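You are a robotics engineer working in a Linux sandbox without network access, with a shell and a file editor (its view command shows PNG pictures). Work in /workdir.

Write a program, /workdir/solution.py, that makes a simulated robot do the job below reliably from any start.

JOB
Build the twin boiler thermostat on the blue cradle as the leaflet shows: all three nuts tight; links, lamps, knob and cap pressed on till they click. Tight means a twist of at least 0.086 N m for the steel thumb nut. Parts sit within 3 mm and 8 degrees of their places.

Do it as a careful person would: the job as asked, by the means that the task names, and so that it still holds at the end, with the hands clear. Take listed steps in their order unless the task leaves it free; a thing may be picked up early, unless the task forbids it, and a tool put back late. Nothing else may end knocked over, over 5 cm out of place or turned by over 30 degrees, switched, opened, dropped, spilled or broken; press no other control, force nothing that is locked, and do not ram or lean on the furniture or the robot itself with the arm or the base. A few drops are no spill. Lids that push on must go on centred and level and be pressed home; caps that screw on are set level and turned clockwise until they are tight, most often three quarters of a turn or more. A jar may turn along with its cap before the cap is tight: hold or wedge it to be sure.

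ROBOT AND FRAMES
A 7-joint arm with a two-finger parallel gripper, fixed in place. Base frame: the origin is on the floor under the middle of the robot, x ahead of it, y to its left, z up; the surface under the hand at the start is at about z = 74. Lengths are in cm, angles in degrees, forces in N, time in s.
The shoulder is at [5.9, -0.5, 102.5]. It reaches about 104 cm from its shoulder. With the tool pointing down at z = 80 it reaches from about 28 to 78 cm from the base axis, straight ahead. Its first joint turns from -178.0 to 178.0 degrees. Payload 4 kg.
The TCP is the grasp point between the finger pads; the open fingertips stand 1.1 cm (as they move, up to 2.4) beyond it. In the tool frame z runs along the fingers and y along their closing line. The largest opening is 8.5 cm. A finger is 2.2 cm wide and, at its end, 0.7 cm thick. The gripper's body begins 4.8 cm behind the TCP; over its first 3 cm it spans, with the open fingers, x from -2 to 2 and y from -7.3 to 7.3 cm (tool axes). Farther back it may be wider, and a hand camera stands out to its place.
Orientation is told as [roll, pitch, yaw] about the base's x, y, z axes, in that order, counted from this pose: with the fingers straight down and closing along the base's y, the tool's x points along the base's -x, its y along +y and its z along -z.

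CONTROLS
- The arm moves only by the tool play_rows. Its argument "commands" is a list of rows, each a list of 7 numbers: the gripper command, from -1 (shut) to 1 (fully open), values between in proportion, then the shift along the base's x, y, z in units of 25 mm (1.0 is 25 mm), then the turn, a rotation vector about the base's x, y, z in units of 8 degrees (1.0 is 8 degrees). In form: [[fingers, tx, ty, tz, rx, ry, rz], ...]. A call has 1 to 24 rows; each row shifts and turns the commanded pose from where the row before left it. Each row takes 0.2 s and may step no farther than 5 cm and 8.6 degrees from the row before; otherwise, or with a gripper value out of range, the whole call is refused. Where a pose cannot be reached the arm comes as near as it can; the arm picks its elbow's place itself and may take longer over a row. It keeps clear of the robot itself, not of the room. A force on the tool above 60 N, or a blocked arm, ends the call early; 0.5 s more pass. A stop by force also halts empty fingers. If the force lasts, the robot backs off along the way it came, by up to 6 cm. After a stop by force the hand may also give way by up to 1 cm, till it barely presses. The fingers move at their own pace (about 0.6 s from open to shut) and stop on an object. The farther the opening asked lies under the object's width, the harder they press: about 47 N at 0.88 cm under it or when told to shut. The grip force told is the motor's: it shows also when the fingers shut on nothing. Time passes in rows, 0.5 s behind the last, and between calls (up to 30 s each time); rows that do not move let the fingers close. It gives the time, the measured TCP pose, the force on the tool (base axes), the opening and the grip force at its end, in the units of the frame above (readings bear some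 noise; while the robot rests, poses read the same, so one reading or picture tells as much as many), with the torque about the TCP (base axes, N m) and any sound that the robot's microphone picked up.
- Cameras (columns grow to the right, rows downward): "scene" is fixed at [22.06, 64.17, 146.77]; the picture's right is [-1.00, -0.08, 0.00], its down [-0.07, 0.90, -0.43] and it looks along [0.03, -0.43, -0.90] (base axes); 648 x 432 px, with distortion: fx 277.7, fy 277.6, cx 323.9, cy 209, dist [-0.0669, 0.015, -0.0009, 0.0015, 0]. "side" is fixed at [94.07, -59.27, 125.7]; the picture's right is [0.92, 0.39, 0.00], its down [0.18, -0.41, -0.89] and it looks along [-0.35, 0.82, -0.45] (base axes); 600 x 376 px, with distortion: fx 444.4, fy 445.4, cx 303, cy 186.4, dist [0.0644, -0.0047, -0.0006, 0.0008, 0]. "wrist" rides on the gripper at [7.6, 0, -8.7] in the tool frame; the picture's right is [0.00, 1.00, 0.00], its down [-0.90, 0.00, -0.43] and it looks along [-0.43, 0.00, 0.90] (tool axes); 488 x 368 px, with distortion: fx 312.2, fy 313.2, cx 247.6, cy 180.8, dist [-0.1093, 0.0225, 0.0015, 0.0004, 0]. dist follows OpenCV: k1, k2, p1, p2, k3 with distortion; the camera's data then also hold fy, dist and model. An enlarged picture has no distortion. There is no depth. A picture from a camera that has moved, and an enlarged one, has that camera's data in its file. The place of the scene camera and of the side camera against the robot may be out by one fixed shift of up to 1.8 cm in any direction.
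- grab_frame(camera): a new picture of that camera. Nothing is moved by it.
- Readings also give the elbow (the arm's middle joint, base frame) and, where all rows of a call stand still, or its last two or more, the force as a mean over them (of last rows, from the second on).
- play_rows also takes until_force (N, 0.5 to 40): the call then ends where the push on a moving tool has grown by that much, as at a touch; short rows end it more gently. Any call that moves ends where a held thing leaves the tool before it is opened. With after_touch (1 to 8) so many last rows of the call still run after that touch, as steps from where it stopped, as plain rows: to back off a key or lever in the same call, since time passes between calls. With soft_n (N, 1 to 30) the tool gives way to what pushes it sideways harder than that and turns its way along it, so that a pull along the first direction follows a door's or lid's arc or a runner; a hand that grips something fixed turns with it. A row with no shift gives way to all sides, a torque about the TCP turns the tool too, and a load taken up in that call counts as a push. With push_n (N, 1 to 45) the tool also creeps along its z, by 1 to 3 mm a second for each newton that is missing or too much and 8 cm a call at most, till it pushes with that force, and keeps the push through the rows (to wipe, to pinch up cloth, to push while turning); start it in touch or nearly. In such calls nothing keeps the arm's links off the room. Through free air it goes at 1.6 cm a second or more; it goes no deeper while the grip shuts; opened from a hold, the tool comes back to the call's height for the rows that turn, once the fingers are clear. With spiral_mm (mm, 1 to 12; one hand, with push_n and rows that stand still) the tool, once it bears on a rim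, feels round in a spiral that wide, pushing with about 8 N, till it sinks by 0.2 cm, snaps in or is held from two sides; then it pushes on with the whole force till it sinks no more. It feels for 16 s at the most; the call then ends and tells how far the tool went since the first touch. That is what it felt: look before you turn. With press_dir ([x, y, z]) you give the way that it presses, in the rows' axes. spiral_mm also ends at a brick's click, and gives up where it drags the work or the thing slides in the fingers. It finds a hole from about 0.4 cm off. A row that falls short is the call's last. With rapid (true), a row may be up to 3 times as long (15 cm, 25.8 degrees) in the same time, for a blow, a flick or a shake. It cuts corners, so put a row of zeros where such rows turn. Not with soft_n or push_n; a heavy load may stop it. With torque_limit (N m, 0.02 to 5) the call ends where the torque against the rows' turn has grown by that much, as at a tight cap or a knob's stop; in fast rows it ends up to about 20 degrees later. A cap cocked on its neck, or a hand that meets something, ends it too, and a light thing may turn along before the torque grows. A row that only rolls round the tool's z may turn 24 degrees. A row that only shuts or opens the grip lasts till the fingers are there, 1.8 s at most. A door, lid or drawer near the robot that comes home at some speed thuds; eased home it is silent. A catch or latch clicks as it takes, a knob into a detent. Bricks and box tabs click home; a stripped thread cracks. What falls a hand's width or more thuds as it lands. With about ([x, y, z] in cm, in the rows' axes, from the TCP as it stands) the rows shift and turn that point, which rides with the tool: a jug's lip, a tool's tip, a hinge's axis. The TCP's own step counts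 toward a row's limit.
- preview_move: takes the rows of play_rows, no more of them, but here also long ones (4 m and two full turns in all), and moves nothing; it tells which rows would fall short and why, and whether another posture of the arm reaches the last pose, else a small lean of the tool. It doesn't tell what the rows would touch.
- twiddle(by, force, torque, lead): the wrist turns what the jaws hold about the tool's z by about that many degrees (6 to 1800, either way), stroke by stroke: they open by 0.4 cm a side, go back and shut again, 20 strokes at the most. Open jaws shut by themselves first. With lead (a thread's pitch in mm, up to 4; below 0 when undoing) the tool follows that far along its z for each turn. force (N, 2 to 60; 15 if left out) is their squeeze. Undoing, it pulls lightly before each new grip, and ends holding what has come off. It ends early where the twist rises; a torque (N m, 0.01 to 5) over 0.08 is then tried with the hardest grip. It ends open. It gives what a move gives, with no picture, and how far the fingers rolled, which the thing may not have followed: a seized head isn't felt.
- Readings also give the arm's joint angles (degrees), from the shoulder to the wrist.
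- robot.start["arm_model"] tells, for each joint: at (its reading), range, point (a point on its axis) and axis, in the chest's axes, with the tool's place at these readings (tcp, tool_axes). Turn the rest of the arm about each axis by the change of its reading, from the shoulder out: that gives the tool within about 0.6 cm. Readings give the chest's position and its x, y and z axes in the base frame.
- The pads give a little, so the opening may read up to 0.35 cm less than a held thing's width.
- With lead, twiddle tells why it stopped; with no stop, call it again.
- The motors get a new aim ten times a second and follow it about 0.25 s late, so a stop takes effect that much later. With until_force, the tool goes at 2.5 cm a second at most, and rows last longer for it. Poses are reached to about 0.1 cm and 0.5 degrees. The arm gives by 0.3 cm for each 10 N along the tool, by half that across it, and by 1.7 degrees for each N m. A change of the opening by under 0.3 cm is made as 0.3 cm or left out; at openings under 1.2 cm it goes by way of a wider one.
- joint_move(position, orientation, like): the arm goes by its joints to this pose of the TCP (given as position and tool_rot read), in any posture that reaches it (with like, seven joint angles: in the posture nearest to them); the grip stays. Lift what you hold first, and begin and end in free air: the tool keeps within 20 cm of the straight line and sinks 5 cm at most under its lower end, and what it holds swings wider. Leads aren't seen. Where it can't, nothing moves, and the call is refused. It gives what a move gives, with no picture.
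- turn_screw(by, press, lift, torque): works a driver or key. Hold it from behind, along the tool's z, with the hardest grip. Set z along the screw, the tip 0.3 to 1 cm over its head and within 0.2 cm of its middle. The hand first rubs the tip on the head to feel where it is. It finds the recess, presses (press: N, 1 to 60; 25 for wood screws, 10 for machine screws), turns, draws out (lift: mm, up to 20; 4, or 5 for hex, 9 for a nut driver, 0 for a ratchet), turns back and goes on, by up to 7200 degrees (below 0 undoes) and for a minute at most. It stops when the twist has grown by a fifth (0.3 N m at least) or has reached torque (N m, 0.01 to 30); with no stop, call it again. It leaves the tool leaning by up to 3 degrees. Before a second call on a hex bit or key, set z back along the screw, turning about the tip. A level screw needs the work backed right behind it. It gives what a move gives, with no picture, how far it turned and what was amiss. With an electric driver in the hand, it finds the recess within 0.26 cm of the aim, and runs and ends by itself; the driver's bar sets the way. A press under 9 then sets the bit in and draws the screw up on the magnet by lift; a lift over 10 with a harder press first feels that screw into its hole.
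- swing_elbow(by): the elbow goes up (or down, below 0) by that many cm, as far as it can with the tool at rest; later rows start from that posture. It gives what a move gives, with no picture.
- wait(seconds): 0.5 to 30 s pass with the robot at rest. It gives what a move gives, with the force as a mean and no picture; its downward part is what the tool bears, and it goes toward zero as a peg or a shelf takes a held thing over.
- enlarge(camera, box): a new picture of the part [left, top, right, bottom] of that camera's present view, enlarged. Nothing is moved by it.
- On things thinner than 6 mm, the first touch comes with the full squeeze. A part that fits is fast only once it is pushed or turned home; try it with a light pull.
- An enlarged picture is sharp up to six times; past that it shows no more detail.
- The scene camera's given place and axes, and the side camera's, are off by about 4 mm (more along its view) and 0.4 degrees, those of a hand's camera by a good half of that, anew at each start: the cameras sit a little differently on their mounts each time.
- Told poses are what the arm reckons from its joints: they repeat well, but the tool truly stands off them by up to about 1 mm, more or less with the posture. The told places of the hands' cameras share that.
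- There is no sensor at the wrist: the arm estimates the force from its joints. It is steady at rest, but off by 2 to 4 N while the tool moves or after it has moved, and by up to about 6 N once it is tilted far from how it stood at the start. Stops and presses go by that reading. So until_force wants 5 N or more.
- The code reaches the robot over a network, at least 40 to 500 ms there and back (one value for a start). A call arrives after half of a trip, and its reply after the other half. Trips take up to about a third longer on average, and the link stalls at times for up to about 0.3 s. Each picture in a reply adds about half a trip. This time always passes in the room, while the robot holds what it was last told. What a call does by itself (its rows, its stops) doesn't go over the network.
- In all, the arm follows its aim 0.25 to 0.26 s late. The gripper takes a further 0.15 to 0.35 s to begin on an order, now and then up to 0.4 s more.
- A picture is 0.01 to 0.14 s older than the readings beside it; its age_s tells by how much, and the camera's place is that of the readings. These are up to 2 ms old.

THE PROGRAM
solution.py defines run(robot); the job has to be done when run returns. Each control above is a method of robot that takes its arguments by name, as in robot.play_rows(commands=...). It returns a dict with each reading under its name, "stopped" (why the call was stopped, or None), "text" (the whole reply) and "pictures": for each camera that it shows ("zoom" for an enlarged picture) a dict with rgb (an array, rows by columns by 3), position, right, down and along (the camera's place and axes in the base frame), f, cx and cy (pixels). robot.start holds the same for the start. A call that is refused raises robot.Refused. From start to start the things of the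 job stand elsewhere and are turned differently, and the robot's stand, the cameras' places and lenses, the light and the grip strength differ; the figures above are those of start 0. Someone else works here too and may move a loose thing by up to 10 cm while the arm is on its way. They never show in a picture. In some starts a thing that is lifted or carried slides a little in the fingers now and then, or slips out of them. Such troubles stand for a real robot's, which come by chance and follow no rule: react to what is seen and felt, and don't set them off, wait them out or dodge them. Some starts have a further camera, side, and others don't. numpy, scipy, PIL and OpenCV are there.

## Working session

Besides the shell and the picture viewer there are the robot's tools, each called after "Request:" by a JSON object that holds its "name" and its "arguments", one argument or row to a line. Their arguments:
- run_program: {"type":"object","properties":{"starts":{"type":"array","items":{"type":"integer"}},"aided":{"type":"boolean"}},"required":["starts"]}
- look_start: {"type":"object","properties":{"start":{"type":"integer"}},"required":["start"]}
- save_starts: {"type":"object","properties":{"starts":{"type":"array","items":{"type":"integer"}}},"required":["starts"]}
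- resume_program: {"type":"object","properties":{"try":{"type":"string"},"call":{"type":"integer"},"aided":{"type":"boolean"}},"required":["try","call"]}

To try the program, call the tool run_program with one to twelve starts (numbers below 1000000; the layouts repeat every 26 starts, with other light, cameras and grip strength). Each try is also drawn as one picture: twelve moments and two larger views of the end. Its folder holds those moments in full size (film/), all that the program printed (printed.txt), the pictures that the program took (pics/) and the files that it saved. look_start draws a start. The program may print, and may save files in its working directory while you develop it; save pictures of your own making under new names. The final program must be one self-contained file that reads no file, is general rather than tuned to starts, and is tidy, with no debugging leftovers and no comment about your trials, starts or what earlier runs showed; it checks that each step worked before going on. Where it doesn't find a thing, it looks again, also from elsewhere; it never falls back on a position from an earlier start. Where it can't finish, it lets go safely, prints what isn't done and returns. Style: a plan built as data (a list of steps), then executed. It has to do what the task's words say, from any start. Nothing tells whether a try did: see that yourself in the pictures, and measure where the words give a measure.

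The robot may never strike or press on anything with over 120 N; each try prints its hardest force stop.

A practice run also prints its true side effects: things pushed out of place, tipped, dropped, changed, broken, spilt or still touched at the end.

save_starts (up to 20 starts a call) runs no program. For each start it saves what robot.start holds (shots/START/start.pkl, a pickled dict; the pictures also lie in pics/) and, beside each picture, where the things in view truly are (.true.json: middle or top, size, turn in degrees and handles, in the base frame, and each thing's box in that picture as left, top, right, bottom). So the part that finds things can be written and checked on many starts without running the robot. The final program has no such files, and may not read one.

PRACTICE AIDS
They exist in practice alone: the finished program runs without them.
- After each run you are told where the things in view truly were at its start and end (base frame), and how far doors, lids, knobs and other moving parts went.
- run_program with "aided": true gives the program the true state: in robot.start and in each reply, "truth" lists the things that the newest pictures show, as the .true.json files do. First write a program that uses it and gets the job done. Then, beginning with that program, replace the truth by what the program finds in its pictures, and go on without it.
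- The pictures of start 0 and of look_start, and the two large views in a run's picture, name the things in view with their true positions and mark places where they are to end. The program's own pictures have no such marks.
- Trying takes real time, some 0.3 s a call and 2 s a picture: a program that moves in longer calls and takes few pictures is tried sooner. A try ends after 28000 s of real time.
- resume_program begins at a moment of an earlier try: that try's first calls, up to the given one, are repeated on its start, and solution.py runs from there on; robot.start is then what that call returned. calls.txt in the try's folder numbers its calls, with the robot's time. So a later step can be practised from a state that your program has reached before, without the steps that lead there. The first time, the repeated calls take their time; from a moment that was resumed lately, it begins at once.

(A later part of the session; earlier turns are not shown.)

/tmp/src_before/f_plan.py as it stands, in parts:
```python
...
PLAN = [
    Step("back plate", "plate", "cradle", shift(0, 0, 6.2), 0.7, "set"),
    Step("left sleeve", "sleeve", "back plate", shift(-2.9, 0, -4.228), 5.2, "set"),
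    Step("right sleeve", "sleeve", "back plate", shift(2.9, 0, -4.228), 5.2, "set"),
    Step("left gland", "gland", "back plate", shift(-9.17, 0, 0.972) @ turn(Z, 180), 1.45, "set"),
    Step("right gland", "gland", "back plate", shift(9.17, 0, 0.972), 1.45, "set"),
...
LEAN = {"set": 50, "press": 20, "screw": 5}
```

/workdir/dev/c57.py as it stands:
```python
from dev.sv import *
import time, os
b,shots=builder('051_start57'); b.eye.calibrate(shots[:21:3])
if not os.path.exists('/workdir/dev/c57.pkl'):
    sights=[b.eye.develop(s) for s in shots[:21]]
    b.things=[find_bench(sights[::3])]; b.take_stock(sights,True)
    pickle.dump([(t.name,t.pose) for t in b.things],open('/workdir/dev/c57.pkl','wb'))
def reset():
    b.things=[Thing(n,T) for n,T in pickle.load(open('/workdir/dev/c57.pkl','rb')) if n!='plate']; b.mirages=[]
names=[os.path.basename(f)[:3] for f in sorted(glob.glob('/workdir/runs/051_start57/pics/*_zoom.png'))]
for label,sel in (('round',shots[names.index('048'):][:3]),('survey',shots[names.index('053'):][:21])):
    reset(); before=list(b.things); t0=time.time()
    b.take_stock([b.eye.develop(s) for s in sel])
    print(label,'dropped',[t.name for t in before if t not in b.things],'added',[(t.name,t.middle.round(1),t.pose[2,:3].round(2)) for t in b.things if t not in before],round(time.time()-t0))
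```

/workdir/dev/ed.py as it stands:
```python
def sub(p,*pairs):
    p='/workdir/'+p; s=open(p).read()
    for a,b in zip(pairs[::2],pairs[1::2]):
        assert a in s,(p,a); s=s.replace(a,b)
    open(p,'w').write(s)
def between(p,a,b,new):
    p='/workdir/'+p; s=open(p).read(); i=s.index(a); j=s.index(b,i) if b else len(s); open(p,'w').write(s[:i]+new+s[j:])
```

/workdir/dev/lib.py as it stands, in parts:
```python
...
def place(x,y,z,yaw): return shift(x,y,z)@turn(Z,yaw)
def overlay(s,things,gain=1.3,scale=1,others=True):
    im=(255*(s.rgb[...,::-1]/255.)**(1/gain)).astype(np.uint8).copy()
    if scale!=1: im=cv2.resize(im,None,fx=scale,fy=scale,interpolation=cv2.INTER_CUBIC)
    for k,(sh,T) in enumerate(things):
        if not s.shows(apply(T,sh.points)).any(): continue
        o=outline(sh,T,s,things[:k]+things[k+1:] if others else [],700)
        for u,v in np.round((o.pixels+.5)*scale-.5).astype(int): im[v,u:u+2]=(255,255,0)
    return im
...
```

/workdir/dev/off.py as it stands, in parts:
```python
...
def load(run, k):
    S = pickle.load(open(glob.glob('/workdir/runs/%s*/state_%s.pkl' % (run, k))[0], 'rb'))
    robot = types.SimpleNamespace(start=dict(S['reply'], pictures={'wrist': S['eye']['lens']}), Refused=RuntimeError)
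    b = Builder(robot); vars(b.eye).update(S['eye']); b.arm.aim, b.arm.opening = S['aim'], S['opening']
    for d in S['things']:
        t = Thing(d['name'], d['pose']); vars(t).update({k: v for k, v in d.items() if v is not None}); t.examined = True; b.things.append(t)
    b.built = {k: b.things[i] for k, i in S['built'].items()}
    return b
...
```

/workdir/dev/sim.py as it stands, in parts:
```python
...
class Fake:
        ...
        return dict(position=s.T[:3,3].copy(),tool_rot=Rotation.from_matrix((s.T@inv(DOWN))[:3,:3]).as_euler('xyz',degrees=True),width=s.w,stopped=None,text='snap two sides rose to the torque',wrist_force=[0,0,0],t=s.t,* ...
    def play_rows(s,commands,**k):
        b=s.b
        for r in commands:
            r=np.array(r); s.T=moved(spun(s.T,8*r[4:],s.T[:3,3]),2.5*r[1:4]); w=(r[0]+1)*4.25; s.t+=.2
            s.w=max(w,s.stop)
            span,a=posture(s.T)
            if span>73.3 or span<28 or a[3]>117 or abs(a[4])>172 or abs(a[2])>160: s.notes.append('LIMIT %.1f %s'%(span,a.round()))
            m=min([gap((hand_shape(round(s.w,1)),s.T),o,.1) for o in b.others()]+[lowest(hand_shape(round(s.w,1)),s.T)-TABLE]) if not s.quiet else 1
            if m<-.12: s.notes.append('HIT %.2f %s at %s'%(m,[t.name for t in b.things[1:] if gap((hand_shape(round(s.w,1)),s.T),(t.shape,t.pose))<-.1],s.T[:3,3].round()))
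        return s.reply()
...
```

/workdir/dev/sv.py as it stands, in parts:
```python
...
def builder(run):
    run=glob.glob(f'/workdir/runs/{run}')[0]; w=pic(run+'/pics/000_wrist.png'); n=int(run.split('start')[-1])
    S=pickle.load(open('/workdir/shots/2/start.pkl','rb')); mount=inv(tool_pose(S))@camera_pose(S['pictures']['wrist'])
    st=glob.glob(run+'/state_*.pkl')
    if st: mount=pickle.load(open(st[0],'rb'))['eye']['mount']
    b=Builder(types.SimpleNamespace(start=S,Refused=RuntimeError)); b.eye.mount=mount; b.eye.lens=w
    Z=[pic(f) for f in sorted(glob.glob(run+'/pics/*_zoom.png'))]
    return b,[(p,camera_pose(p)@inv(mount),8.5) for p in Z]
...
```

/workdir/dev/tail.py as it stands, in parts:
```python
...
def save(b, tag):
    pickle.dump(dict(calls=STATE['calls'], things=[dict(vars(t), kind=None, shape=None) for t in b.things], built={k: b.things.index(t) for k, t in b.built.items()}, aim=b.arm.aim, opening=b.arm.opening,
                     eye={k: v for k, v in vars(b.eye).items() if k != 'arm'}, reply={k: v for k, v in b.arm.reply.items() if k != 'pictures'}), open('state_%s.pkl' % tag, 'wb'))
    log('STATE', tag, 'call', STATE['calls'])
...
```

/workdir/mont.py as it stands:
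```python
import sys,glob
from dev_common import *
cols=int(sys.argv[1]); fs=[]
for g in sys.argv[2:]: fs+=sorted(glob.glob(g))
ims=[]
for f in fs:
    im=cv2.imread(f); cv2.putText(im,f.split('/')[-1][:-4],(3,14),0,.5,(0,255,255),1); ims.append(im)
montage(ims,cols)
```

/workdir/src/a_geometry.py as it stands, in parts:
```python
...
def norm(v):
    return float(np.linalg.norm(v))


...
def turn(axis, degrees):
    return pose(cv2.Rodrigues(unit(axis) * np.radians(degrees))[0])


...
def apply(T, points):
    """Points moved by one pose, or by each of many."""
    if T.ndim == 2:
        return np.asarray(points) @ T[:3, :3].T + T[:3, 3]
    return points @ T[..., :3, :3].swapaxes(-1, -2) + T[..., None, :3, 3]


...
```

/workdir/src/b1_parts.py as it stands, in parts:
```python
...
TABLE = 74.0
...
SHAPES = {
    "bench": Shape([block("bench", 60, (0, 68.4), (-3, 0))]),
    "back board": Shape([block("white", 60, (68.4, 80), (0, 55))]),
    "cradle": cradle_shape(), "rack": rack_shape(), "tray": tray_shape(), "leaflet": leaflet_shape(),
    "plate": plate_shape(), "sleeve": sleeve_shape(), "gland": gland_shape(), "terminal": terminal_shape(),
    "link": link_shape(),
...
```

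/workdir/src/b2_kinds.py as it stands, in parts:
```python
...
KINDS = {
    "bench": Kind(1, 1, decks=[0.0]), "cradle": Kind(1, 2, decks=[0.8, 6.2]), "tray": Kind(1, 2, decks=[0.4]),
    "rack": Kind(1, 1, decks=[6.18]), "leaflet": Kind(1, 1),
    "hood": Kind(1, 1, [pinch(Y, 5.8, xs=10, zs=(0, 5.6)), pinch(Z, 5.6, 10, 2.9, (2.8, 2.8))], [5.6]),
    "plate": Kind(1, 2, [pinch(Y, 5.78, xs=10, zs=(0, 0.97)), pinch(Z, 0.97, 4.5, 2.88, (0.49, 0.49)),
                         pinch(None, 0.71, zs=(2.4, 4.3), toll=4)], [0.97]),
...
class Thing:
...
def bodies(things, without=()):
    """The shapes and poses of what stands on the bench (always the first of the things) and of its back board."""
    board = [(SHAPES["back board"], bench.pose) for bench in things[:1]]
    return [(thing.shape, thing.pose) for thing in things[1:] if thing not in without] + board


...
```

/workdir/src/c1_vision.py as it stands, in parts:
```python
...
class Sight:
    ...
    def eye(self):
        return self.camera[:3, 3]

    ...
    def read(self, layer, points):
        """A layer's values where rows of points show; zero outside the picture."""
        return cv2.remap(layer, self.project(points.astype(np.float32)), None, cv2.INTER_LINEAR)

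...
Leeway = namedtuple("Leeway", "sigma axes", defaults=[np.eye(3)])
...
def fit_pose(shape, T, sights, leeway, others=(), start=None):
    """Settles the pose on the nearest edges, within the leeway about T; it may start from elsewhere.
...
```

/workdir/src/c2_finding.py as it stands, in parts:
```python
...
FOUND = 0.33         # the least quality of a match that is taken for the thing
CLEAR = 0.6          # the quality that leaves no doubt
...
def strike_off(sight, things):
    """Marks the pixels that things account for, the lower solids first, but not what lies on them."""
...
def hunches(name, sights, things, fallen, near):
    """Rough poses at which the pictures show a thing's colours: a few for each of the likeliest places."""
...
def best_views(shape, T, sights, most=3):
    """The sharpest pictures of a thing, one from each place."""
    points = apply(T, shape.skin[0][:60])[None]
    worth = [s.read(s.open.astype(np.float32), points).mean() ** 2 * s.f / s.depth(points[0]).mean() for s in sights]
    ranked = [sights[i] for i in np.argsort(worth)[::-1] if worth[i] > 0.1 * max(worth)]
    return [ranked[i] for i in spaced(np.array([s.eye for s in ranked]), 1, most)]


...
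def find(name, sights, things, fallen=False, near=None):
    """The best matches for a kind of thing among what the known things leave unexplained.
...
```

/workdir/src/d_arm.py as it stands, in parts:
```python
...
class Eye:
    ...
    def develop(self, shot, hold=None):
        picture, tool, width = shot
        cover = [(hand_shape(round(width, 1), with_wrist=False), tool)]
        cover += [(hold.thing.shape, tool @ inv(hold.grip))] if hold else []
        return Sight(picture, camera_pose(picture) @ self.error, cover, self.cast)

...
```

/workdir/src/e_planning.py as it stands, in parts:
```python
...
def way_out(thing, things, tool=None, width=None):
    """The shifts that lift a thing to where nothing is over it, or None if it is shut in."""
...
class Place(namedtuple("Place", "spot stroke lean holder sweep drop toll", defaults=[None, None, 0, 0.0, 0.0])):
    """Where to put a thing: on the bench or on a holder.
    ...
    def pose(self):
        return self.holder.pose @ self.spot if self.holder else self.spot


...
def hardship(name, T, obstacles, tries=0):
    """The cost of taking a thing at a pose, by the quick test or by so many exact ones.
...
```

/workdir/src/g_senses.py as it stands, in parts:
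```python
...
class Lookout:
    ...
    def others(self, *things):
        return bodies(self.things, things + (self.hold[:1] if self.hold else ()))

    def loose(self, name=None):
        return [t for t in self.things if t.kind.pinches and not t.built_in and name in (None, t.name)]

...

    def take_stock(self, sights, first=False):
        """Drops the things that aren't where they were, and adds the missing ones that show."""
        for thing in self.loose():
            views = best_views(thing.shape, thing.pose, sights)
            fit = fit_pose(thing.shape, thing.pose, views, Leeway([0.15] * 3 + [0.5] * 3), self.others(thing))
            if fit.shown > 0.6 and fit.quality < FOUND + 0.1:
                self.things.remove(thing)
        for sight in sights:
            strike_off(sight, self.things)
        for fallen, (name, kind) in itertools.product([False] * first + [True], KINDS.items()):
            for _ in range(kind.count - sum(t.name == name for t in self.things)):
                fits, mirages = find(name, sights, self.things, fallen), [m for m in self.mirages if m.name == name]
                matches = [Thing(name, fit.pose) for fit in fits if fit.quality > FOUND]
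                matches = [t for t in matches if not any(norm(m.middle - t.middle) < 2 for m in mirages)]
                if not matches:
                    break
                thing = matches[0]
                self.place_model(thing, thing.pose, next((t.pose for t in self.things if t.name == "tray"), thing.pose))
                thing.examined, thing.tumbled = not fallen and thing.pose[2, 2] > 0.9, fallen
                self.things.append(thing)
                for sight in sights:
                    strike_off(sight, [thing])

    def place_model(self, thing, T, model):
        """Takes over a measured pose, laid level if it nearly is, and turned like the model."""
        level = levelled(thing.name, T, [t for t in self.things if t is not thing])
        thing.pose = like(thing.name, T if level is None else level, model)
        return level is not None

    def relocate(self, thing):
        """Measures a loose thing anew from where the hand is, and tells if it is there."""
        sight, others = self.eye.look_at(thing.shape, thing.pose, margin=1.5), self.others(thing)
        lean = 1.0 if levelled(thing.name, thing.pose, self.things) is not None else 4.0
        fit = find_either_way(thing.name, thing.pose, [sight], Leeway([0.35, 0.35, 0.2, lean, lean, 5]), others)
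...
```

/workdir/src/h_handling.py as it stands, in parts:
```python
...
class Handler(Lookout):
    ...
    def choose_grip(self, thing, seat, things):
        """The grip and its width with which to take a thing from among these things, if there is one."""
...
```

```bash
cd /workdir && cat src/f_plan.py | sed -n 1,80p; cat dev/off.py; sed -n 1,120p src/i_builder.py
```

```text
# ---------------------------------------------------------------------------------------------
# The leaflet's steps. A seat is a part's pose on its holder; the stroke is how far above the
# seat the two begin to meet.
# ---------------------------------------------------------------------------------------------
Step = namedtuple("Step", "label part holder seat stroke finish")
PLAN = [
    Step("back plate", "plate", "cradle", shift(0, 0, 6.2), 0.7, "set"),
    Step("left sleeve", "sleeve", "back plate", shift(-2.9, 0, -4.228), 5.2, "set"),
    Step("right sleeve", "sleeve", "back plate", shift(2.9, 0, -4.228), 5.2, "set"),
    Step("left gland", "gland", "back plate", shift(-9.17, 0, 0.972) @ turn(Z, 180), 1.45, "set"),
    Step("right gland", "gland", "back plate", shift(9.17, 0, 0.972), 1.45, "set"),
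    Step("left terminal block", "terminal", "back plate", shift(-7.54, 0, 0.972), 0.55, "set"),
    Step("right terminal block", "terminal", "back plate", shift(7.54, 0, 0.972), 0.55, "set"),
    Step("left link", "link", "left terminal block", shift(0, 0, 1.8), 0.8, "press"),
    Step("right link", "link", "right terminal block", shift(0, 0, 1.8), 0.8, "press"),
    Step("control thermostat", "control", "back plate", shift(-2.9, 0, 1.852), 4.95, "set"),
    Step("safety limiter", "limiter", "back plate", shift(2.9, 0, 1.852), 4.95, "set"),
    Step("clamp bar", "bar", "back plate", shift(0, 0, 4.452), 3.45, "set"),
    Step("middle nut", "nut", "back plate", shift(0, 0, 5.242), 0.87, "screw"),
    Step("hood", "hood", "back plate", shift(0, 0, 0.972), 6.95, "set"),
    Step("left nut", "nut", "hood", shift(-5.71, 0, 5.6), 0.83, "screw"),
    Step("right nut", "nut", "hood", shift(5.71, 0, 5.6), 0.83, "screw"),
    Step("green lamp", "green lamp", "hood", shift(-8.2, 0, 5.6), 1.07, "press"),
    Step("red lamp", "red lamp", "hood", shift(8.2, 0, 5.6), 1.07, "press"),
    Step("knob", "knob", "hood", shift(-2.9, 0, 5.7), 1.25, "press"),
    Step("reset cap", "cap", "hood", shift(2.9, 0, 5.7), 1.15, "press"),
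]
LEAN = {"set": 50, "press": 20, "screw": 5}
"""Offline: load a state into a Builder without robot."""
import sys, pickle, glob, types, numpy as np
np.set_printoptions(precision=2, suppress=True, linewidth=200)
src = ''.join(open(f).read() for f in sorted(glob.glob('/workdir/src/*.py')))
exec(compile(src, 'src', 'exec'))
def load(run, k):
    S = pickle.load(open(glob.glob('/workdir/runs/%s*/state_%s.pkl' % (run, k))[0], 'rb'))
    robot = types.SimpleNamespace(start=dict(S['reply'], pictures={'wrist': S['eye']['lens']}), Refused=RuntimeError)
    b = Builder(robot); vars(b.eye).update(S['eye']); b.arm.aim, b.arm.opening = S['aim'], S['opening']
    for d in S['things']:
        t = Thing(d['name'], d['pose']); vars(t).update({k: v for k, v in d.items() if v is not None}); t.examined = True; b.things.append(t)
    b.built = {k: b.things[i] for k, i in S['built'].items()}
    return b
def seat_of(b, k):
    s = PLAN[k]; return Place(s.seat, s.stroke, LEAN[s.finish], b.built[s.holder], SWEEP * (s.finish == 'screw'))


# ---------------------------------------------------------------------------------------------
# Doing the steps
# ---------------------------------------------------------------------------------------------
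SWEEP = 100          # degrees that the fingers turn a nut in one stroke
PITCH = 0.08         # of the studs' thread
THREAD = 0.48        # how far above its seat a nut meets the thread
TIGHT = 0.12         # N m, with a margin over the twist that the job asks for
PUSH = 51            # N, the hardest push on a part that is to click
ATTEMPTS = 12


class Builder(Handler):
    def __init__(self, robot):
        super().__init__(robot)
        self.built = {}

    def put(self, step, T):
        """Lowers the held part onto its seat and lets it go; tells how high above the seat it was felt to be."""
        arm = self.arm
        arm.clicked = False
        self.insert(T, step.stroke, {"set": 0.25, "press": 0.45, "screw": THREAD + 0.15}[step.finish])
        if step.finish == "press" and not arm.clicked:
            arm.push_home(self.height_over(T), PUSH - 10)
            if not arm.clicked and self.height_over(T) > 0.5:
                self.draw_back(T, step.stroke)
        if step.finish == "screw":
            if self.hold.thing.tumbled and self.height_over(T) < THREAD / 2.5:
                self.draw_back(T, step.stroke, upside_down=True)
            arm.follow([moved(spun(arm.aim, -SWEEP * Z, T[:3, 3]), -0.2 * Z)])
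        left = self.height_over(T)
        self.let_go(T)
        self.back_off()
        return left

    def set(self, part, left):
        self.inspect(part, 2 * left if left > 0.25 else 0.0)

    def press(self, part, left):
        """Presses on a part's top with the shut fingers, unless it has clicked already."""
        arm, top = self.arm, part.pose @ shift(z=part.shape.high[2] + fingertip(0))
        if arm.clicked:
            return
        self.inspect(part, left + 0.3, left + 0.6)
        tool = min((top @ turn(Z, a) @ DOWN for a in range(0, 360, 15)),
                   key=lambda T: norm(turn_between(arm.tool, T)) / 90 + strain(T)
                   - 5 * room(hand_shape(0.0), moved(T, -0.3 * Z), self.others(part), 0.4))
        arm.grip(0)
        self.travel(moved(tool, 2.5 * Z))
        arm.push_home(arm.tool[2, 3] - tool[2, 3], PUSH)
        self.back_off()
        arm.grip(OPEN / 2)
        if not arm.clicked:
            raise Trouble(f"the {part.name} does not click home")

    def screw(self, nut, left):
        """Runs a nut down with light strokes, and has the wrist confirm that it is tight."""
        self.inspect(nut, left + 0.3, left + 0.7)
        arm, axis, width, others = self.arm, nut.pose[:3, 3], nut.kind.pinches[0].width, self.others(nut)
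        homes = [moved(turn(Z, a) @ DOWN, axis + (fingertip(width) + 0.3) * Z) for a in range(0, 360, 10)]
        home = min(homes, key=lambda T: norm(turn_between(arm.tool, T)) / 200 + max(
            min(crowding(tool, width, others, 2) + strain(tool), 9)
            for tool in (spun(T, -a * Z, axis) for a in range(0, SWEEP + 1, 25))))
        arm.opening, tight = width + 0.7, False
        self.travel(moved(home, 4 * Z))
        for turned in range(SWEEP, int(1.7 * 360 * THREAD / PITCH), 2 * SWEEP):
            arm.follow([home], stride=1.0)
            if turned > 0.8 * 360 * THREAD / PITCH or nut.turnings:
                arm.follow([spun(home, -0.3 * SWEEP * Z, axis)])
                tight = arm.tighten(0.4 * SWEEP, TIGHT, PITCH)
                if tight:
                    break
                arm.follow([home])
            arm.spin(width, SWEEP, 2)
        nut.turnings += 1
        self.back_off()
        if not tight:
            if nut.tumbled and nut.turnings % 2 == 0:
                nut.pose = nut.pose @ overturn(nut.name)
            raise Trouble("the nut does not get tight")
        self.inspect(nut, THREAD)

    def clear_seat(self, part, seat):
        """Puts aside the loose things that would be in the part's way, or shut in by it."""
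        placed = Thing(part.name, seat.pose)
        for thing in self.loose():
            space = [gap((part.shape, seat.pose), (thing.shape, moved(thing.pose, rise * Z)), 8) for rise in range(9)]
            if thing is not part and space[0] < 8:
                before = [t for t in self.things if t is not part]
                if min(space) < 0.3 or (self.choose_grip(thing, None, before + [placed])[0] is None
                                        and self.choose_grip(thing, None, before)[0] is not None):
                    self.carry(thing, None)

    def stock_up(self, name, attempt):
        """Looks for what is lost, and for the part that is needed if it isn't known where it is."""
        for look in range(attempt, attempt + 3):
            lost, known = self.lost is not None, list(self.things)
            if lost:
                self.look_round()
            missing = any(sum(t.name == key for t in self.things) < kind.count for key, kind in KINDS.items())
            if lost and missing or not self.loose(name) or not any(t.name == "cradle" for t in self.things):
                self.survey(6 * (look % 3 - 1) if look else 0)
            if all([self.confirm(t) for t in self.loose() if t.tumbled and t not in known]):
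                break
        for cradle in (t for t in self.things if t.name == "cradle"):
            cradle.built_in, self.built["cradle"] = True, cradle
        if not self.loose(name) or "cradle" not in self.built:
            self.mirages = []
            raise Trouble(f"the {name if 'cradle' in self.built else 'cradle'} is not to be seen")

    def do(self, step, attempt):
        self.straighten()
        if self.hold and (self.hold.thing.name != step.part or attempt % 3 == 2):
            self.carry(self.hold.thing, None)
        if not self.hold:
            self.stock_up(step.part, attempt)
        sweep = SWEEP * (step.finish == "screw")
        seat = Place(step.seat, step.stroke, LEAN[step.finish], self.built[step.holder], sweep)
        part = self.hold.thing if self.hold else min(self.loose(step.part), key=lambda t: distance(t.pose, seat.pose))
```

```bash
cd /workdir && cat > dev/c57b.py <<'E'
from dev.sv import *
b,shots=builder('051_start57')
b.things=[Thing(n,T) for n,T in pickle.load(open('/workdir/dev/c57.pkl','rb')) if n not in('plate',)]
for t in b.things:
    if t.name=='hood': t.pose=place(57.7,54.9,TABLE,139)
    if t.name=='cradle': t.built_in=True; cradle=t
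p=Thing('plate',place(65.6,39.6,TABLE,-31)); b.things.append(p)
s=PLAN[0]; seat=Place(s.seat,s.stroke,LEAN[s.finish],cradle,0)
t0=time.time()
print('way',way_out(p,b.things),'hard',hardship('plate',p.pose,bodies(b.things,[p])))
g,w=b.choose_grip(p,seat,b.things); print(w,None if g is None else p.pose@g,time.time()-t0)
E
python3 -m dev.c57b; awk '{print $1,$2,$4}' runs/051_start57/calls.txt | sed -n 380,569p | tr '\n' ';' | sed 's/play_rows/p/g; s/enlarge/E/g' | cut -c1-2600; ls runs/051_start57/pics/*zoom.png | tail -40 | xargs -n1 basename | cut -c1-4 | tr '\n' ' '
```

```text
way [array([0. , 0. , 0.5]), array([0. , 0. , 0.5]), array([0. , 0. , 1.5])] hard 1.184699973159569
5.78 [[ 0.83 -0.52  0.22 65.18]
 [-0.5  -0.86 -0.13 39.85]
 [ 0.26  0.   -0.97 76.29]
 [ 0.    0.    0.    1.  ]] 2.315671920776367
380 761.0 p;381 761.1 E;382 764.8 p;383 764.9 E;384 773.0 p;385 773.2 E;386 774.4 p;387 776.2 p;388 778.2 p;389 779.7 p;390 785.6 p;391 787.0 p;392 787.2 E;393 788.3 p;394 789.3 p;395 791.3 p;396 792.8 p;397 794.2 p;398 829.8 p;399 830.7 p;400 830.8 E;401 832.6 p;402 835.2 p;403 836.2 p;404 838.0 p;405 839.0 p;406 843.5 p;407 845.2 p;408 845.3 E;409 849.4 p;410 849.6 E;411 883.3 p;412 886.1 p;413 887.7 p;414 889.4 p;415 892.1 p;416 893.9 p;417 894.0 E;418 897.9 p;419 898.0 E;420 923.1 p;421 923.2 E;422 925.0 p;423 927.6 p;424 928.6 p;425 930.5 p;426 931.5 p;427 934.6 p;428 936.5 p;429 936.6 E;430 941.0 p;431 941.1 E;432 976.6 p;433 979.2 p;434 980.9 p;435 982.5 p;436 987.1 p;437 988.9 p;438 989.0 E;439 993.0 p;440 993.2 E;441 1025.9 p;442 1028.7 p;443 1030.4 p;444 1032.0 p;445 1037.6 p;446 1039.4 p;447 1039.5 E;448 1043.1 p;449 1043.2 E;450 1078.5 p;451 1081.2 p;452 1083.2 p;453 1084.9 p;454 1089.4 p;455 1091.2 p;456 1091.4 E;457 1095.1 p;458 1095.2 E;459 1130.9 p;460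 1131.1 E;461 1132.9 p;462 1135.6 p;463 1136.6 p;464 1138.5 p;465 1139.5 p;466 1144.4 p;467 1146.0 p;468 1146.2 E;469 1150.4 p;470 1150.5 E;471 1183.4 p;472 1186.1 p;473 1187.7 p;474 1189.4 p;475 1191.7 p;476 1193.5 p;477 1193.7 E;478 1197.5 p;479 1197.7 E;480 1231.4 p;481 1234.2 p;482 1235.7 p;483 1237.3 p;484 1239.6 p;485 1241.4 p;486 1241.6 E;487 1245.4 p;488 1245.6 E;489 1278.3 p;490 1278.4 E;491 1280.2 p;492 1282.9 p;493 1283.9 p;494 1286.6 p;495 1287.6 p;496 1290.3 p;497 1292.1 p;498 1292.2 E;499 1295.9 p;500 1296.1 E;501 1329.0 p;502 1329.1 E;503 1361.6 p;504 1363.3 p;505 1365.1 p;506 1366.8 p;507 1399.0 p;508 1401.7 p;509 1403.3 p;510 1405.0 p;511 1407.2 p;512 1409.1 p;513 1409.2 E;514 1412.8 p;515 1412.9 E;516 1446.8 p;517 1447.0 E;518 1448.7 p;519 1451.5 p;520 1452.5 p;521 1454.0 p;522 1454.9 p;523 1458.1 p;524 1459.9 p;525 1460.1 E;526 1463.9 p;527 1464.1 E;528 1496.8 p;529 1499.6 p;530 1501.1 p;531 1502.7 p;532 1505.6 p;533 1507.4 p;534 1507.6 E;535 1511.2 p;536 1511.3 E;537 1544.2 p;538 1547.2 p;539 1548.7 p;540 1550.3 p;541 1552.6 p;542 1554.5 p;543 1554.6 E;544 1558.4 p;545 1558.5 E;546 1592.6 p;547 1595.3 p;548 1596.7 p;549 1598.5 p;550 1601.6 p;551 1603.5 p;552 1603.6 E;553 1607.3 p;554 1607.4 E;555 1640.3 p;556 1643.0 p;557 1644.4 p;558 1646.0 p;559 1648.3 p;560 1650.2 p;561 1650.3 E;562 1654.0 p;563 1654.2 E;564 1690.8 p;565 1693.5 p;566 1696.3 p;567 1698.9 p;568 1700.5 p;569 1702.5 p;
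426_ 433_ 442_ 451_ 453_ 461_ 463_ 465_ 474_ 476_ 484_ 486_ 494_ 496_ 503_ 506_ 508_ 516_ 518_ 526_ 528_ 535_ 537_ 540_ 548_ 550_ 552_ 564_ 566_ 569_ 577_ 579_ 586_ 588_ 596_ 598_ 605_ 607_ 615_ 617_ 
```

```bash
cd /workdir && python3 mont.py 4 runs/051_start57/pics/{442,461,463,486,506,526,550,579,596,607,615,617}_zoom.png
```

```text
(no output)
```

View /workdir/v.png

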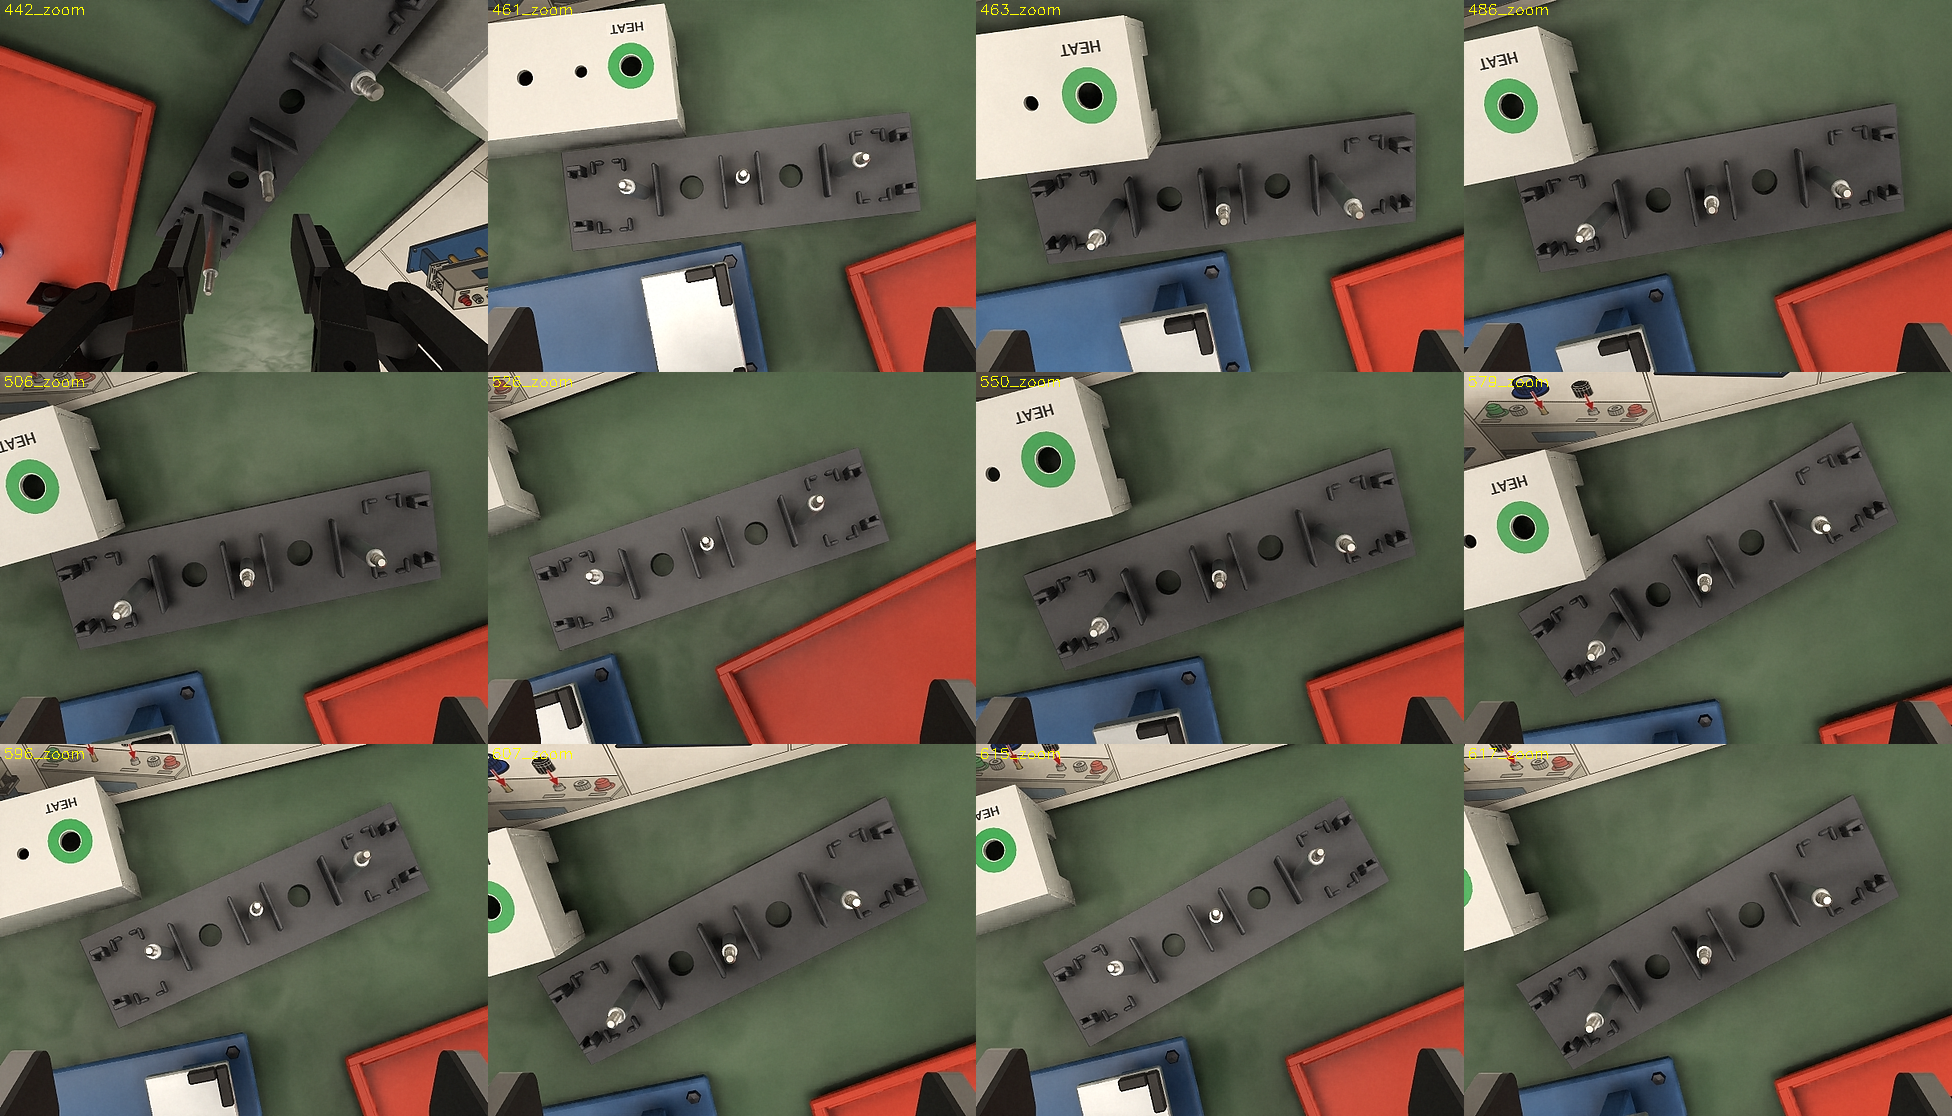

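```bash
cd /workdir && sed -n 120,135p src/i_builder.py; python3 - <<'E'
import glob,json,os,numpy as np
prev=None; out=[]
for f in sorted(glob.glob('runs/051_start57/pics/*_zoom.json')):
    d=json.load(open(f)); p=np.array(d['position']); a=np.array(d['along'])
    n=os.path.basename(f)[:3]
    if prev is not None and np.linalg.norm(p-prev)<0.05: out[-1]+='+'
    else:
        t=p+a*(76-p[2])/a[2]
        out.append('%s(%.0f,%.0f|%.0f)'%(n,t[0],t[1],p[2]))
    prev=p
print(' '.join(out[:150]))
E
```

```text
        part = self.hold.thing if self.hold else min(self.loose(step.part), key=lambda t: distance(t.pose, seat.pose))
        x, y, z = part.pose[:3, 3] - seat.pose[:3, 3]
        begun = (not self.hold and step.finish != "set" and np.hypot(x, y) < 0.35 and z < step.stroke
                 and angle(part.pose[:3, 2], Z) < 8 and (step.finish == "screw" or attempt % 3 < 2))
        if begun:
            part.pose = like(part.name, seat.pose, part.pose)
            self.look_down(part.middle, 18)
        elif not self.hold:
            self.clear_seat(part, seat)
        getattr(self, step.finish)(part, max(z, 0.3) if begun else self.put(step, self.carry(part, seat)))
        part.pose, part.built_in, self.built[step.label] = seat.pose, True, part

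    def complete(self, step):
        """Does a step, trying again as long as that makes sense, and tells if it is done."""
        self.arm.clicked = False
        for attempt in range(ATTEMPTS):
004(53,6|118)++ 009(41,32|118)++ 013(18,46|118)++ 018(19,74|118)++ 022(49,62|118)++ 027(73,36|118)++ 031(81,3|118)++ 037(17,59|90) 048(54,49|112)++ 053(53,6|118)++ 057(41,32|118)++ 062(17,46|118)++ 066(19,75|118)++ 071(49,62|118)++ 075(73,35|118)++ 080(81,3|118)++ 085(54,48|107) 088(49,50|108) 090(52,11|118)++ 095(38,35|118)++ 099(13,47|118)++ 103(11,75|118)++ 108(43,66|118)++ 112(69,42|118)++ 116(81,11|118)++ 122(54,49|107) 124(54,49|112)++ 129(54,2|118)++ 133(44,28|118)++ 137(22,45|118)++ 142(27,73|118)++ 146(55,57|118)++ 150(76,28|118)++ 155(81,-5|118)++ 159(53,2|118)++ 164(44,28|118)++ 168(22,45|118)++ 172(27,73|118)++ 177(56,57|118)++ 181(76,28|118) 182(76,28|118)+ 185(81,-5|118)++ 190(53,7|118)++ 194(41,32|118)++ 198(17,46|118)++ 202(19,74|118)++ 207(49,62|118)++ 211(73,35|118)++ 215(81,3|118)++ 220(54,48|113) 222(54,48|112)++ 226(52,12|118)++ 230(38,35|118)++ 235(13,47|118)++ 239(11,75|118)++ 243(43,66|118)++ 247(69,42|118)++ 251(81,10|118)++ 256(54,48|107) 258(54,48|112)++ 262(54,2|118)++ 266(45,28|118)++ 271(22,45|118)++ 275(27,73|118)++ 279(55,57|118)++ 283(76,28|118)++ 287(81,-5|118)++ 292(56,49|105) 294(56,49|112)++ 298(52,49|107) 300(60,43|101) 303(55,49|93) 309(54,48|108) 312(55,44|110) 314(56,50|94) 320(55,48|106) 323(56,49|102) 325(59,48|94) 327(60,48|95) 333(53,50|94) 336(52,49|108) 338(51,47|103) 346(53,47|107) 348(52,46|103) 358(59,38|107) 360(59,39|103) 363(63,24|91) 370(26,52|87) 383(63,36|107) 385(62,36|103) 387(67,21|91) 395(12,64|87) 404(66,36|92) 412(63,35|107) 414(63,35|103) 422(65,34|107) 424(64,34|103) 426(72,18|91) 433(21,58|87) 442(68,34|90) 451(62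,36|107) 453(62,36|103) 461(61,37|107) 463(61,37|103) 465(65,37|92) 474(64,35|107) 476(63,35|103) 484(65,36|107) 486(63,35|103) 494(66,35|107) 496(63,35|103) 503(67,36|107) 506(65,36|103) 508(67,39|90) 516(67,34|107) 518(66,34|103) 526(66,32|107) 528(66,33|103) 535(67,35|107) 537(66,34|103) 540(71,34|92) 548(63,37|107) 550(63,37|103) 552(59,51|97) 564(64,39|107) 566(63,38|103) 569(66,42|92) 577(64,40|107) 579(64,40|103) 586(65,39|107) 588(65,39|103) 596(63,39|107) 598(64,38|103) 605(67,39|107) 607(65,38|103) 615(65,37|107) 617(65,37|103)
```

```bash
cd /workdir && python3 mont.py 4 runs/051_start57/pics/{298,303,320,325,333,336,346,348,358,360,552,564}_zoom.png && python3 -c "
from PIL import Image
i=Image.open('v.png'); i.resize((i.width*3//4,i.height*3//4),Image.LANCZOS).save('v.png')"
```

```text
(no output)
```

View /workdir/v.png

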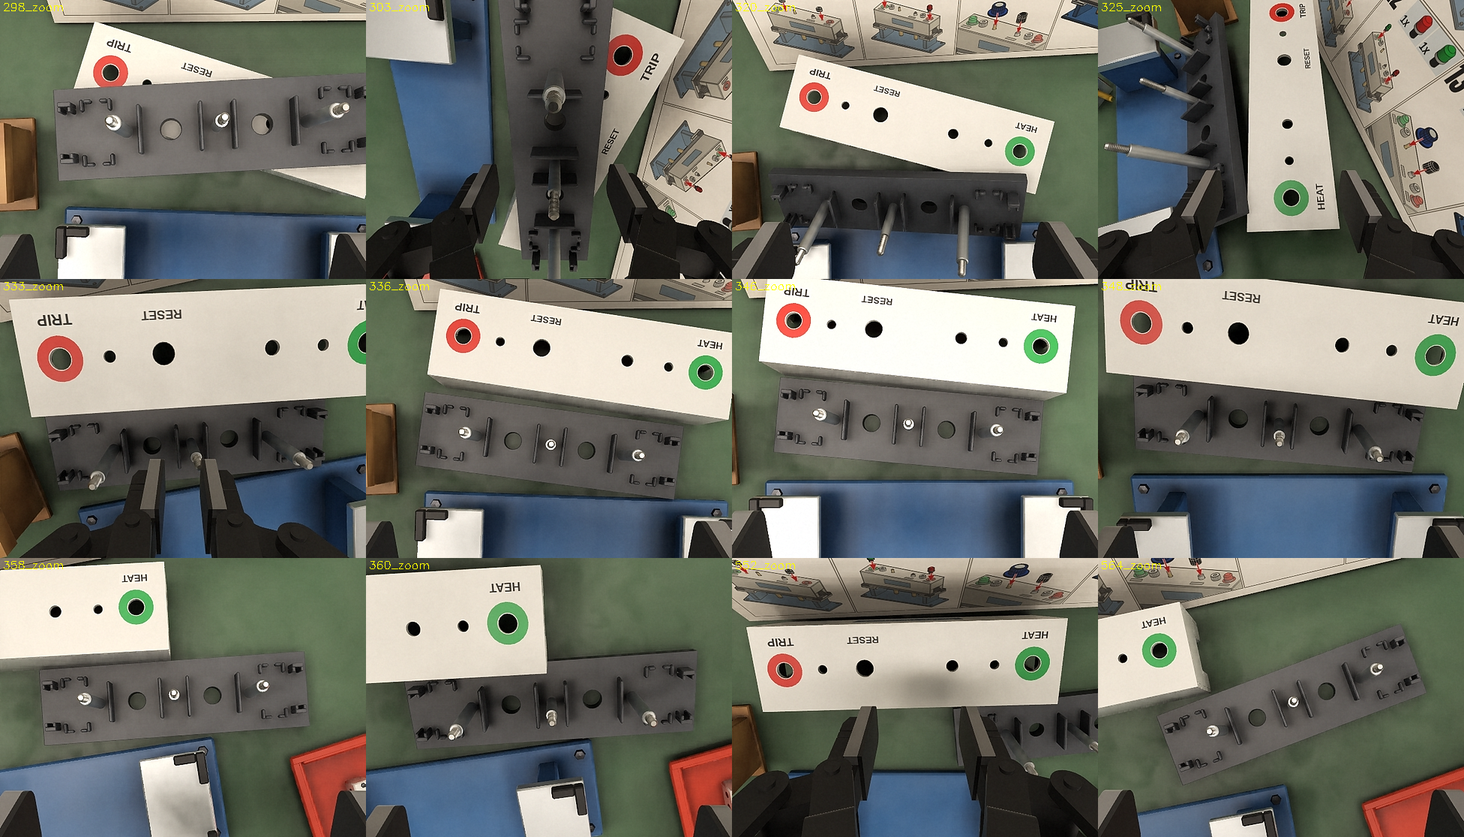

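```bash
cd /workdir && grep -n "unexplained" src/c1_vision.py; python3 - <<'E'
exec(open('/workdir/dev/ed.py').read())
s=open('src/g_senses.py').read()
a=s.index('    def take_stock('); b=s.index('    def place_model(')
new='''    def take_stock(self, sights, first=False):
        """Drops the things that aren't where they were, unless something has fallen on them, and adds the missing."""
        doubted = [thing for thing in self.loose() if self.is_gone(thing, sights)]
        if doubted:
            self.add_missing(sights, [True], CLEAR)
        self.things = [thing for thing in self.things if not (thing in doubted and self.is_gone(thing, sights))]
        self.add_missing(sights, [False] * first + [True], FOUND)

    def is_gone(self, thing, sights):
        views = best_views(thing.shape, thing.pose, sights)
        fit = fit_pose(thing.shape, thing.pose, views, Leeway([0.15] * 3 + [0.5] * 3), self.others(thing))
        return fit.shown > 0.6 and fit.quality < FOUND + 0.1

    def add_missing(self, sights, ways, least):
        """Adds the missing things that show with that quality, seeking them as fallen or not, in turn."""
        for sight in sights:
            sight.unexplained[:] = sight.open
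            strike_off(sight, self.things)
        for fallen, (name, kind) in itertools.product(ways, KINDS.items()):
            for _ in range(kind.count - sum(t.name == name for t in self.things)):
                fits, mirages = find(name, sights, self.things, fallen), [m for m in self.mirages if m.name == name]
                matches = [Thing(name, fit.pose) for fit in fits if fit.quality > least]
                matches = [t for t in matches if not any(norm(m.middle - t.middle) < 2 for m in mirages)]
                if not matches:
                    break
                thing = matches[0]
                self.place_model(thing, thing.pose, next((t.pose for t in self.things if t.name == "tray"), thing.pose))
                thing.examined, thing.tumbled = not fallen and thing.pose[2, 2] > 0.9, fallen
                self.things.append(thing)
                for sight in sights:
                    strike_off(sight, [thing])

'''
open('src/g_senses.py','w').write(s[:a]+new+s[b:])
E
python3 -m dev.c57
```

```text
46:        self.unexplained = self.open.astype(np.float32)
94:        return self.unexplained * (self.likeness(colour) - np.float32(0.35))
round dropped ['hood'] added [('plate', array([53.5, 50.6, 77.7]), array([-0.,  0.,  1.])), ('hood', array([56.6, 49.8, 76.8]), array([-0.,  0.,  1.]))] 6
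survey dropped [] added [('plate', array([55.2, 49.7, 83.3]), array([0., 0., 1.]))] 6
```

```bash
cd /workdir && cat > dev/c57c.py <<'E'
exec(open('/workdir/dev/c57.py').read().split("for label")[0])
reset()
sights=[b.eye.develop(s) for s in shots[names.index('048'):][:3]]
for s in sights: strike_off(s,b.things)
H=[T for way in (False,True) for T in hunches('plate',sights[:1],b.things,way,None)]
for T in H: print('h',apply(T,SHAPES['plate'].middle),T[2,:3],T[:2,0])
M=find('plate',sights,b.things,True)
for f in M: print(round(f.quality,2),round(f.support,2),apply(f.pose,SHAPES['plate'].middle),f.pose[2,:3])
ims=[overlay(sights[0],[(SHAPES['plate'],f.pose)],scale=2)[150:500,200:800] for f in M[:2]]
cv2.imwrite('v.png',np.hstack(ims))
E
python3 -m dev.c57c
```

```text
h [54.82 48.64 83.3 ] [0. 0. 1.] [-0.88  0.47]
h [49.05 54.12 77.7 ] [0. 0. 1.] [-0.72  0.69]
h [61.29 44.12 83.3 ] [0. 0. 1.] [-0.81  0.59]
h [61.5  45.21 77.7 ] [0. 0. 1.] [-0.81  0.59]
h [55.83 50.75 81.21] [ 0.    0.92 -0.39] [-0.72  0.69]
h [55.07 48.25 81.21] [ 0.    0.92 -0.39] [ 0.77 -0.64]
h [55.04 52.43 81.21] [ 0.    0.92 -0.39] [-0.88 -0.47]
h [53.73 50.06 81.21] [ 0.    0.92 -0.39] [0.85 0.53]
h [57.1  48.51 81.21] [ 0.    0.92 -0.39] [-0.1  -0.99]
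h [57.78 50.83 81.21] [ 0.    0.92 -0.39] [0.17 0.98]
h [50.99 53.26 75.61] [ 0.    0.92 -0.39] [-0.81  0.59]
h [49.   51.75 75.61] [ 0.    0.92 -0.39] [ 0.91 -0.41]
h [55.25 47.37 81.21] [ 0.    0.92 -0.39] [ 0.85 -0.53]
h [58.83 44.14 81.21] [ 0.    0.92 -0.39] [0.91 0.41]
h [58.15 46.7  75.61] [ 0.    0.92 -0.39] [ 0.67 -0.74]
0.68 0.64 [53.55 50.62 77.63] [ 0. -0.  1.]
0.6 0.84 [55.21 49.61 83.38] [0. 0. 1.]
0.47 0.5 [57.23 47.86 83.31] [ 0.01 -0.01  1.  ]
0.43 0.33 [54.64 51.8  75.55] [-0.    0.92 -0.38]
0.41 0.46 [57.13 48.96 77.63] [ 0.01 -0.    1.  ]
0.36 0.36 [55.78 51.25 81.32] [-0.    0.92 -0.4 ]
0.33 0.4 [54.86 48.82 75.61] [-0.    0.92 -0.4 ]
0.27 0.18 [54.8  52.93 81.27] [ 0.    0.92 -0.39]
0.25 0.52 [54.98 50.74 75.59] [ 0.    0.92 -0.39]
0.24 0.17 [54.44 48.44 81.19] [ 0.    0.92 -0.38]
0.24 0.17 [56.45 48.1  81.19] [ 0.    0.92 -0.39]
0.23 0.22 [50.2  52.56 81.29] [ 0.    0.92 -0.4 ]
0.23 0.15 [55.86 47.4  81.22] [ 0.    0.92 -0.39]
0.22 0.13 [57.5  46.29 81.17] [-0.    0.92 -0.39]
0.17 0.12 [57.32 52.15 81.23] [-0.    0.92 -0.39]
```

View /workdir/v.png

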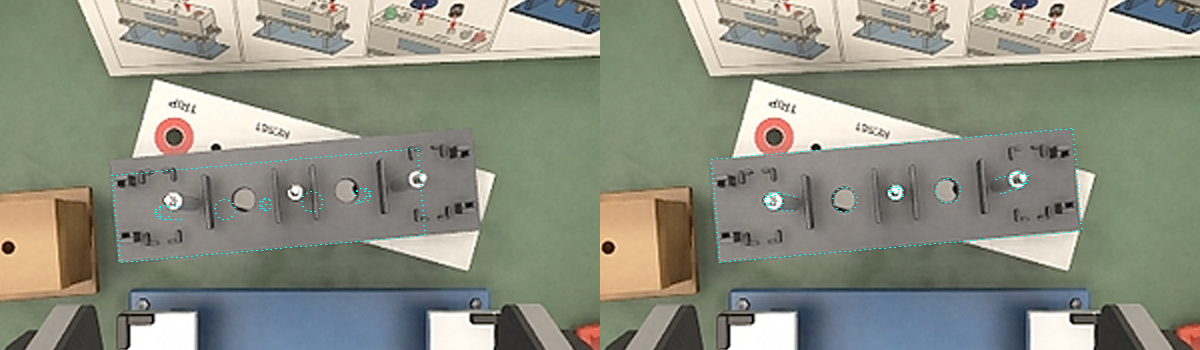

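```bash
cd /workdir && grep -n "^def gap" -A16 src/*.py | cut -d- -f3-; grep -n "^def fit_pose" -A50 src/c1_vision.py | cut -d- -f2- | tail -22
```

```text
src/a_geometry.py:243:def gap(one, other, far=1.0):
    """The room between two (shape, pose) pairs, up to far."""
    if norm(apply(one[1], one[0].middle) - apply(other[1], other[0].middle)) < one[0].radius + other[0].radius + far:
        for (a, A), (b, B) in ((one, other), (other, one)):
            T = inv(B) @ A
            corners = apply(T, a.points)
            if (corners.min(0) > b.high + far).any() or (corners.max(0) < b.low - far).any():
                break
            points = apply(T, a.wire)
            points = points[((points > b.low - far) & (points < b.high + far)).all(1)]
            far = min(far, b.distance(points).min()) if len(points) else far
    return float(far)


def spaced(points, apart, most):
    """The indices of the first points that lie that far apart."""
    kept, free = [], np.ones(len(points), bool)
        trust = strength ** 2 * weight * min(1, 60 / weight.sum())
        step = np.zeros(7)
        for _ in range(5):
            weighted = slopes.T * trust / (1 + ((offsets - slopes @ step) / 1.5) ** 2) ** 2
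            step = np.linalg.solve(weighted @ slopes + prior, weighted @ offsets - prior @ gone)
        now = stepped(now, step[:6], leeway.axes, middle)[0]
    support = weight @ (np.minimum(strength / 0.5, 1) / (1 + ((offsets - slopes @ step) / 2) ** 4)) / weight.sum()
    faces = [(s, *surface(shape, now, s, others)) for s in sights]
    colour = sum(np.sum(colour_match(s, apply(now, p)[None], c)) for s, p, c, _ in faces)
    colour /= max(sum(len(face[1]) for face in faces), 1)
    return Fit(now, float(np.sqrt(support * colour)), support, max(face[3] for face in faces))


def find_pose(shape, T, sights, leeway, others=()):
    return fit_pose(shape, T, sights, leeway, others, search_pose(shape, T, sights, leeway, others))


def camera_error(shots):
    """The hand camera's true pose in its told frame, from where pictures show the open pads."""
    sights = [Sight(picture, inv(tool) @ camera_pose(picture)) for picture, tool in shots]
    seen = find_pose(Shape(pads(OPEN)), np.eye(4), sights, Leeway([0.25, 0.25, 0.3, 0.1, 0.03, 0.15]))
    return inv(sights[0].camera) @ inv(seen.pose) @ sights[0].camera
```

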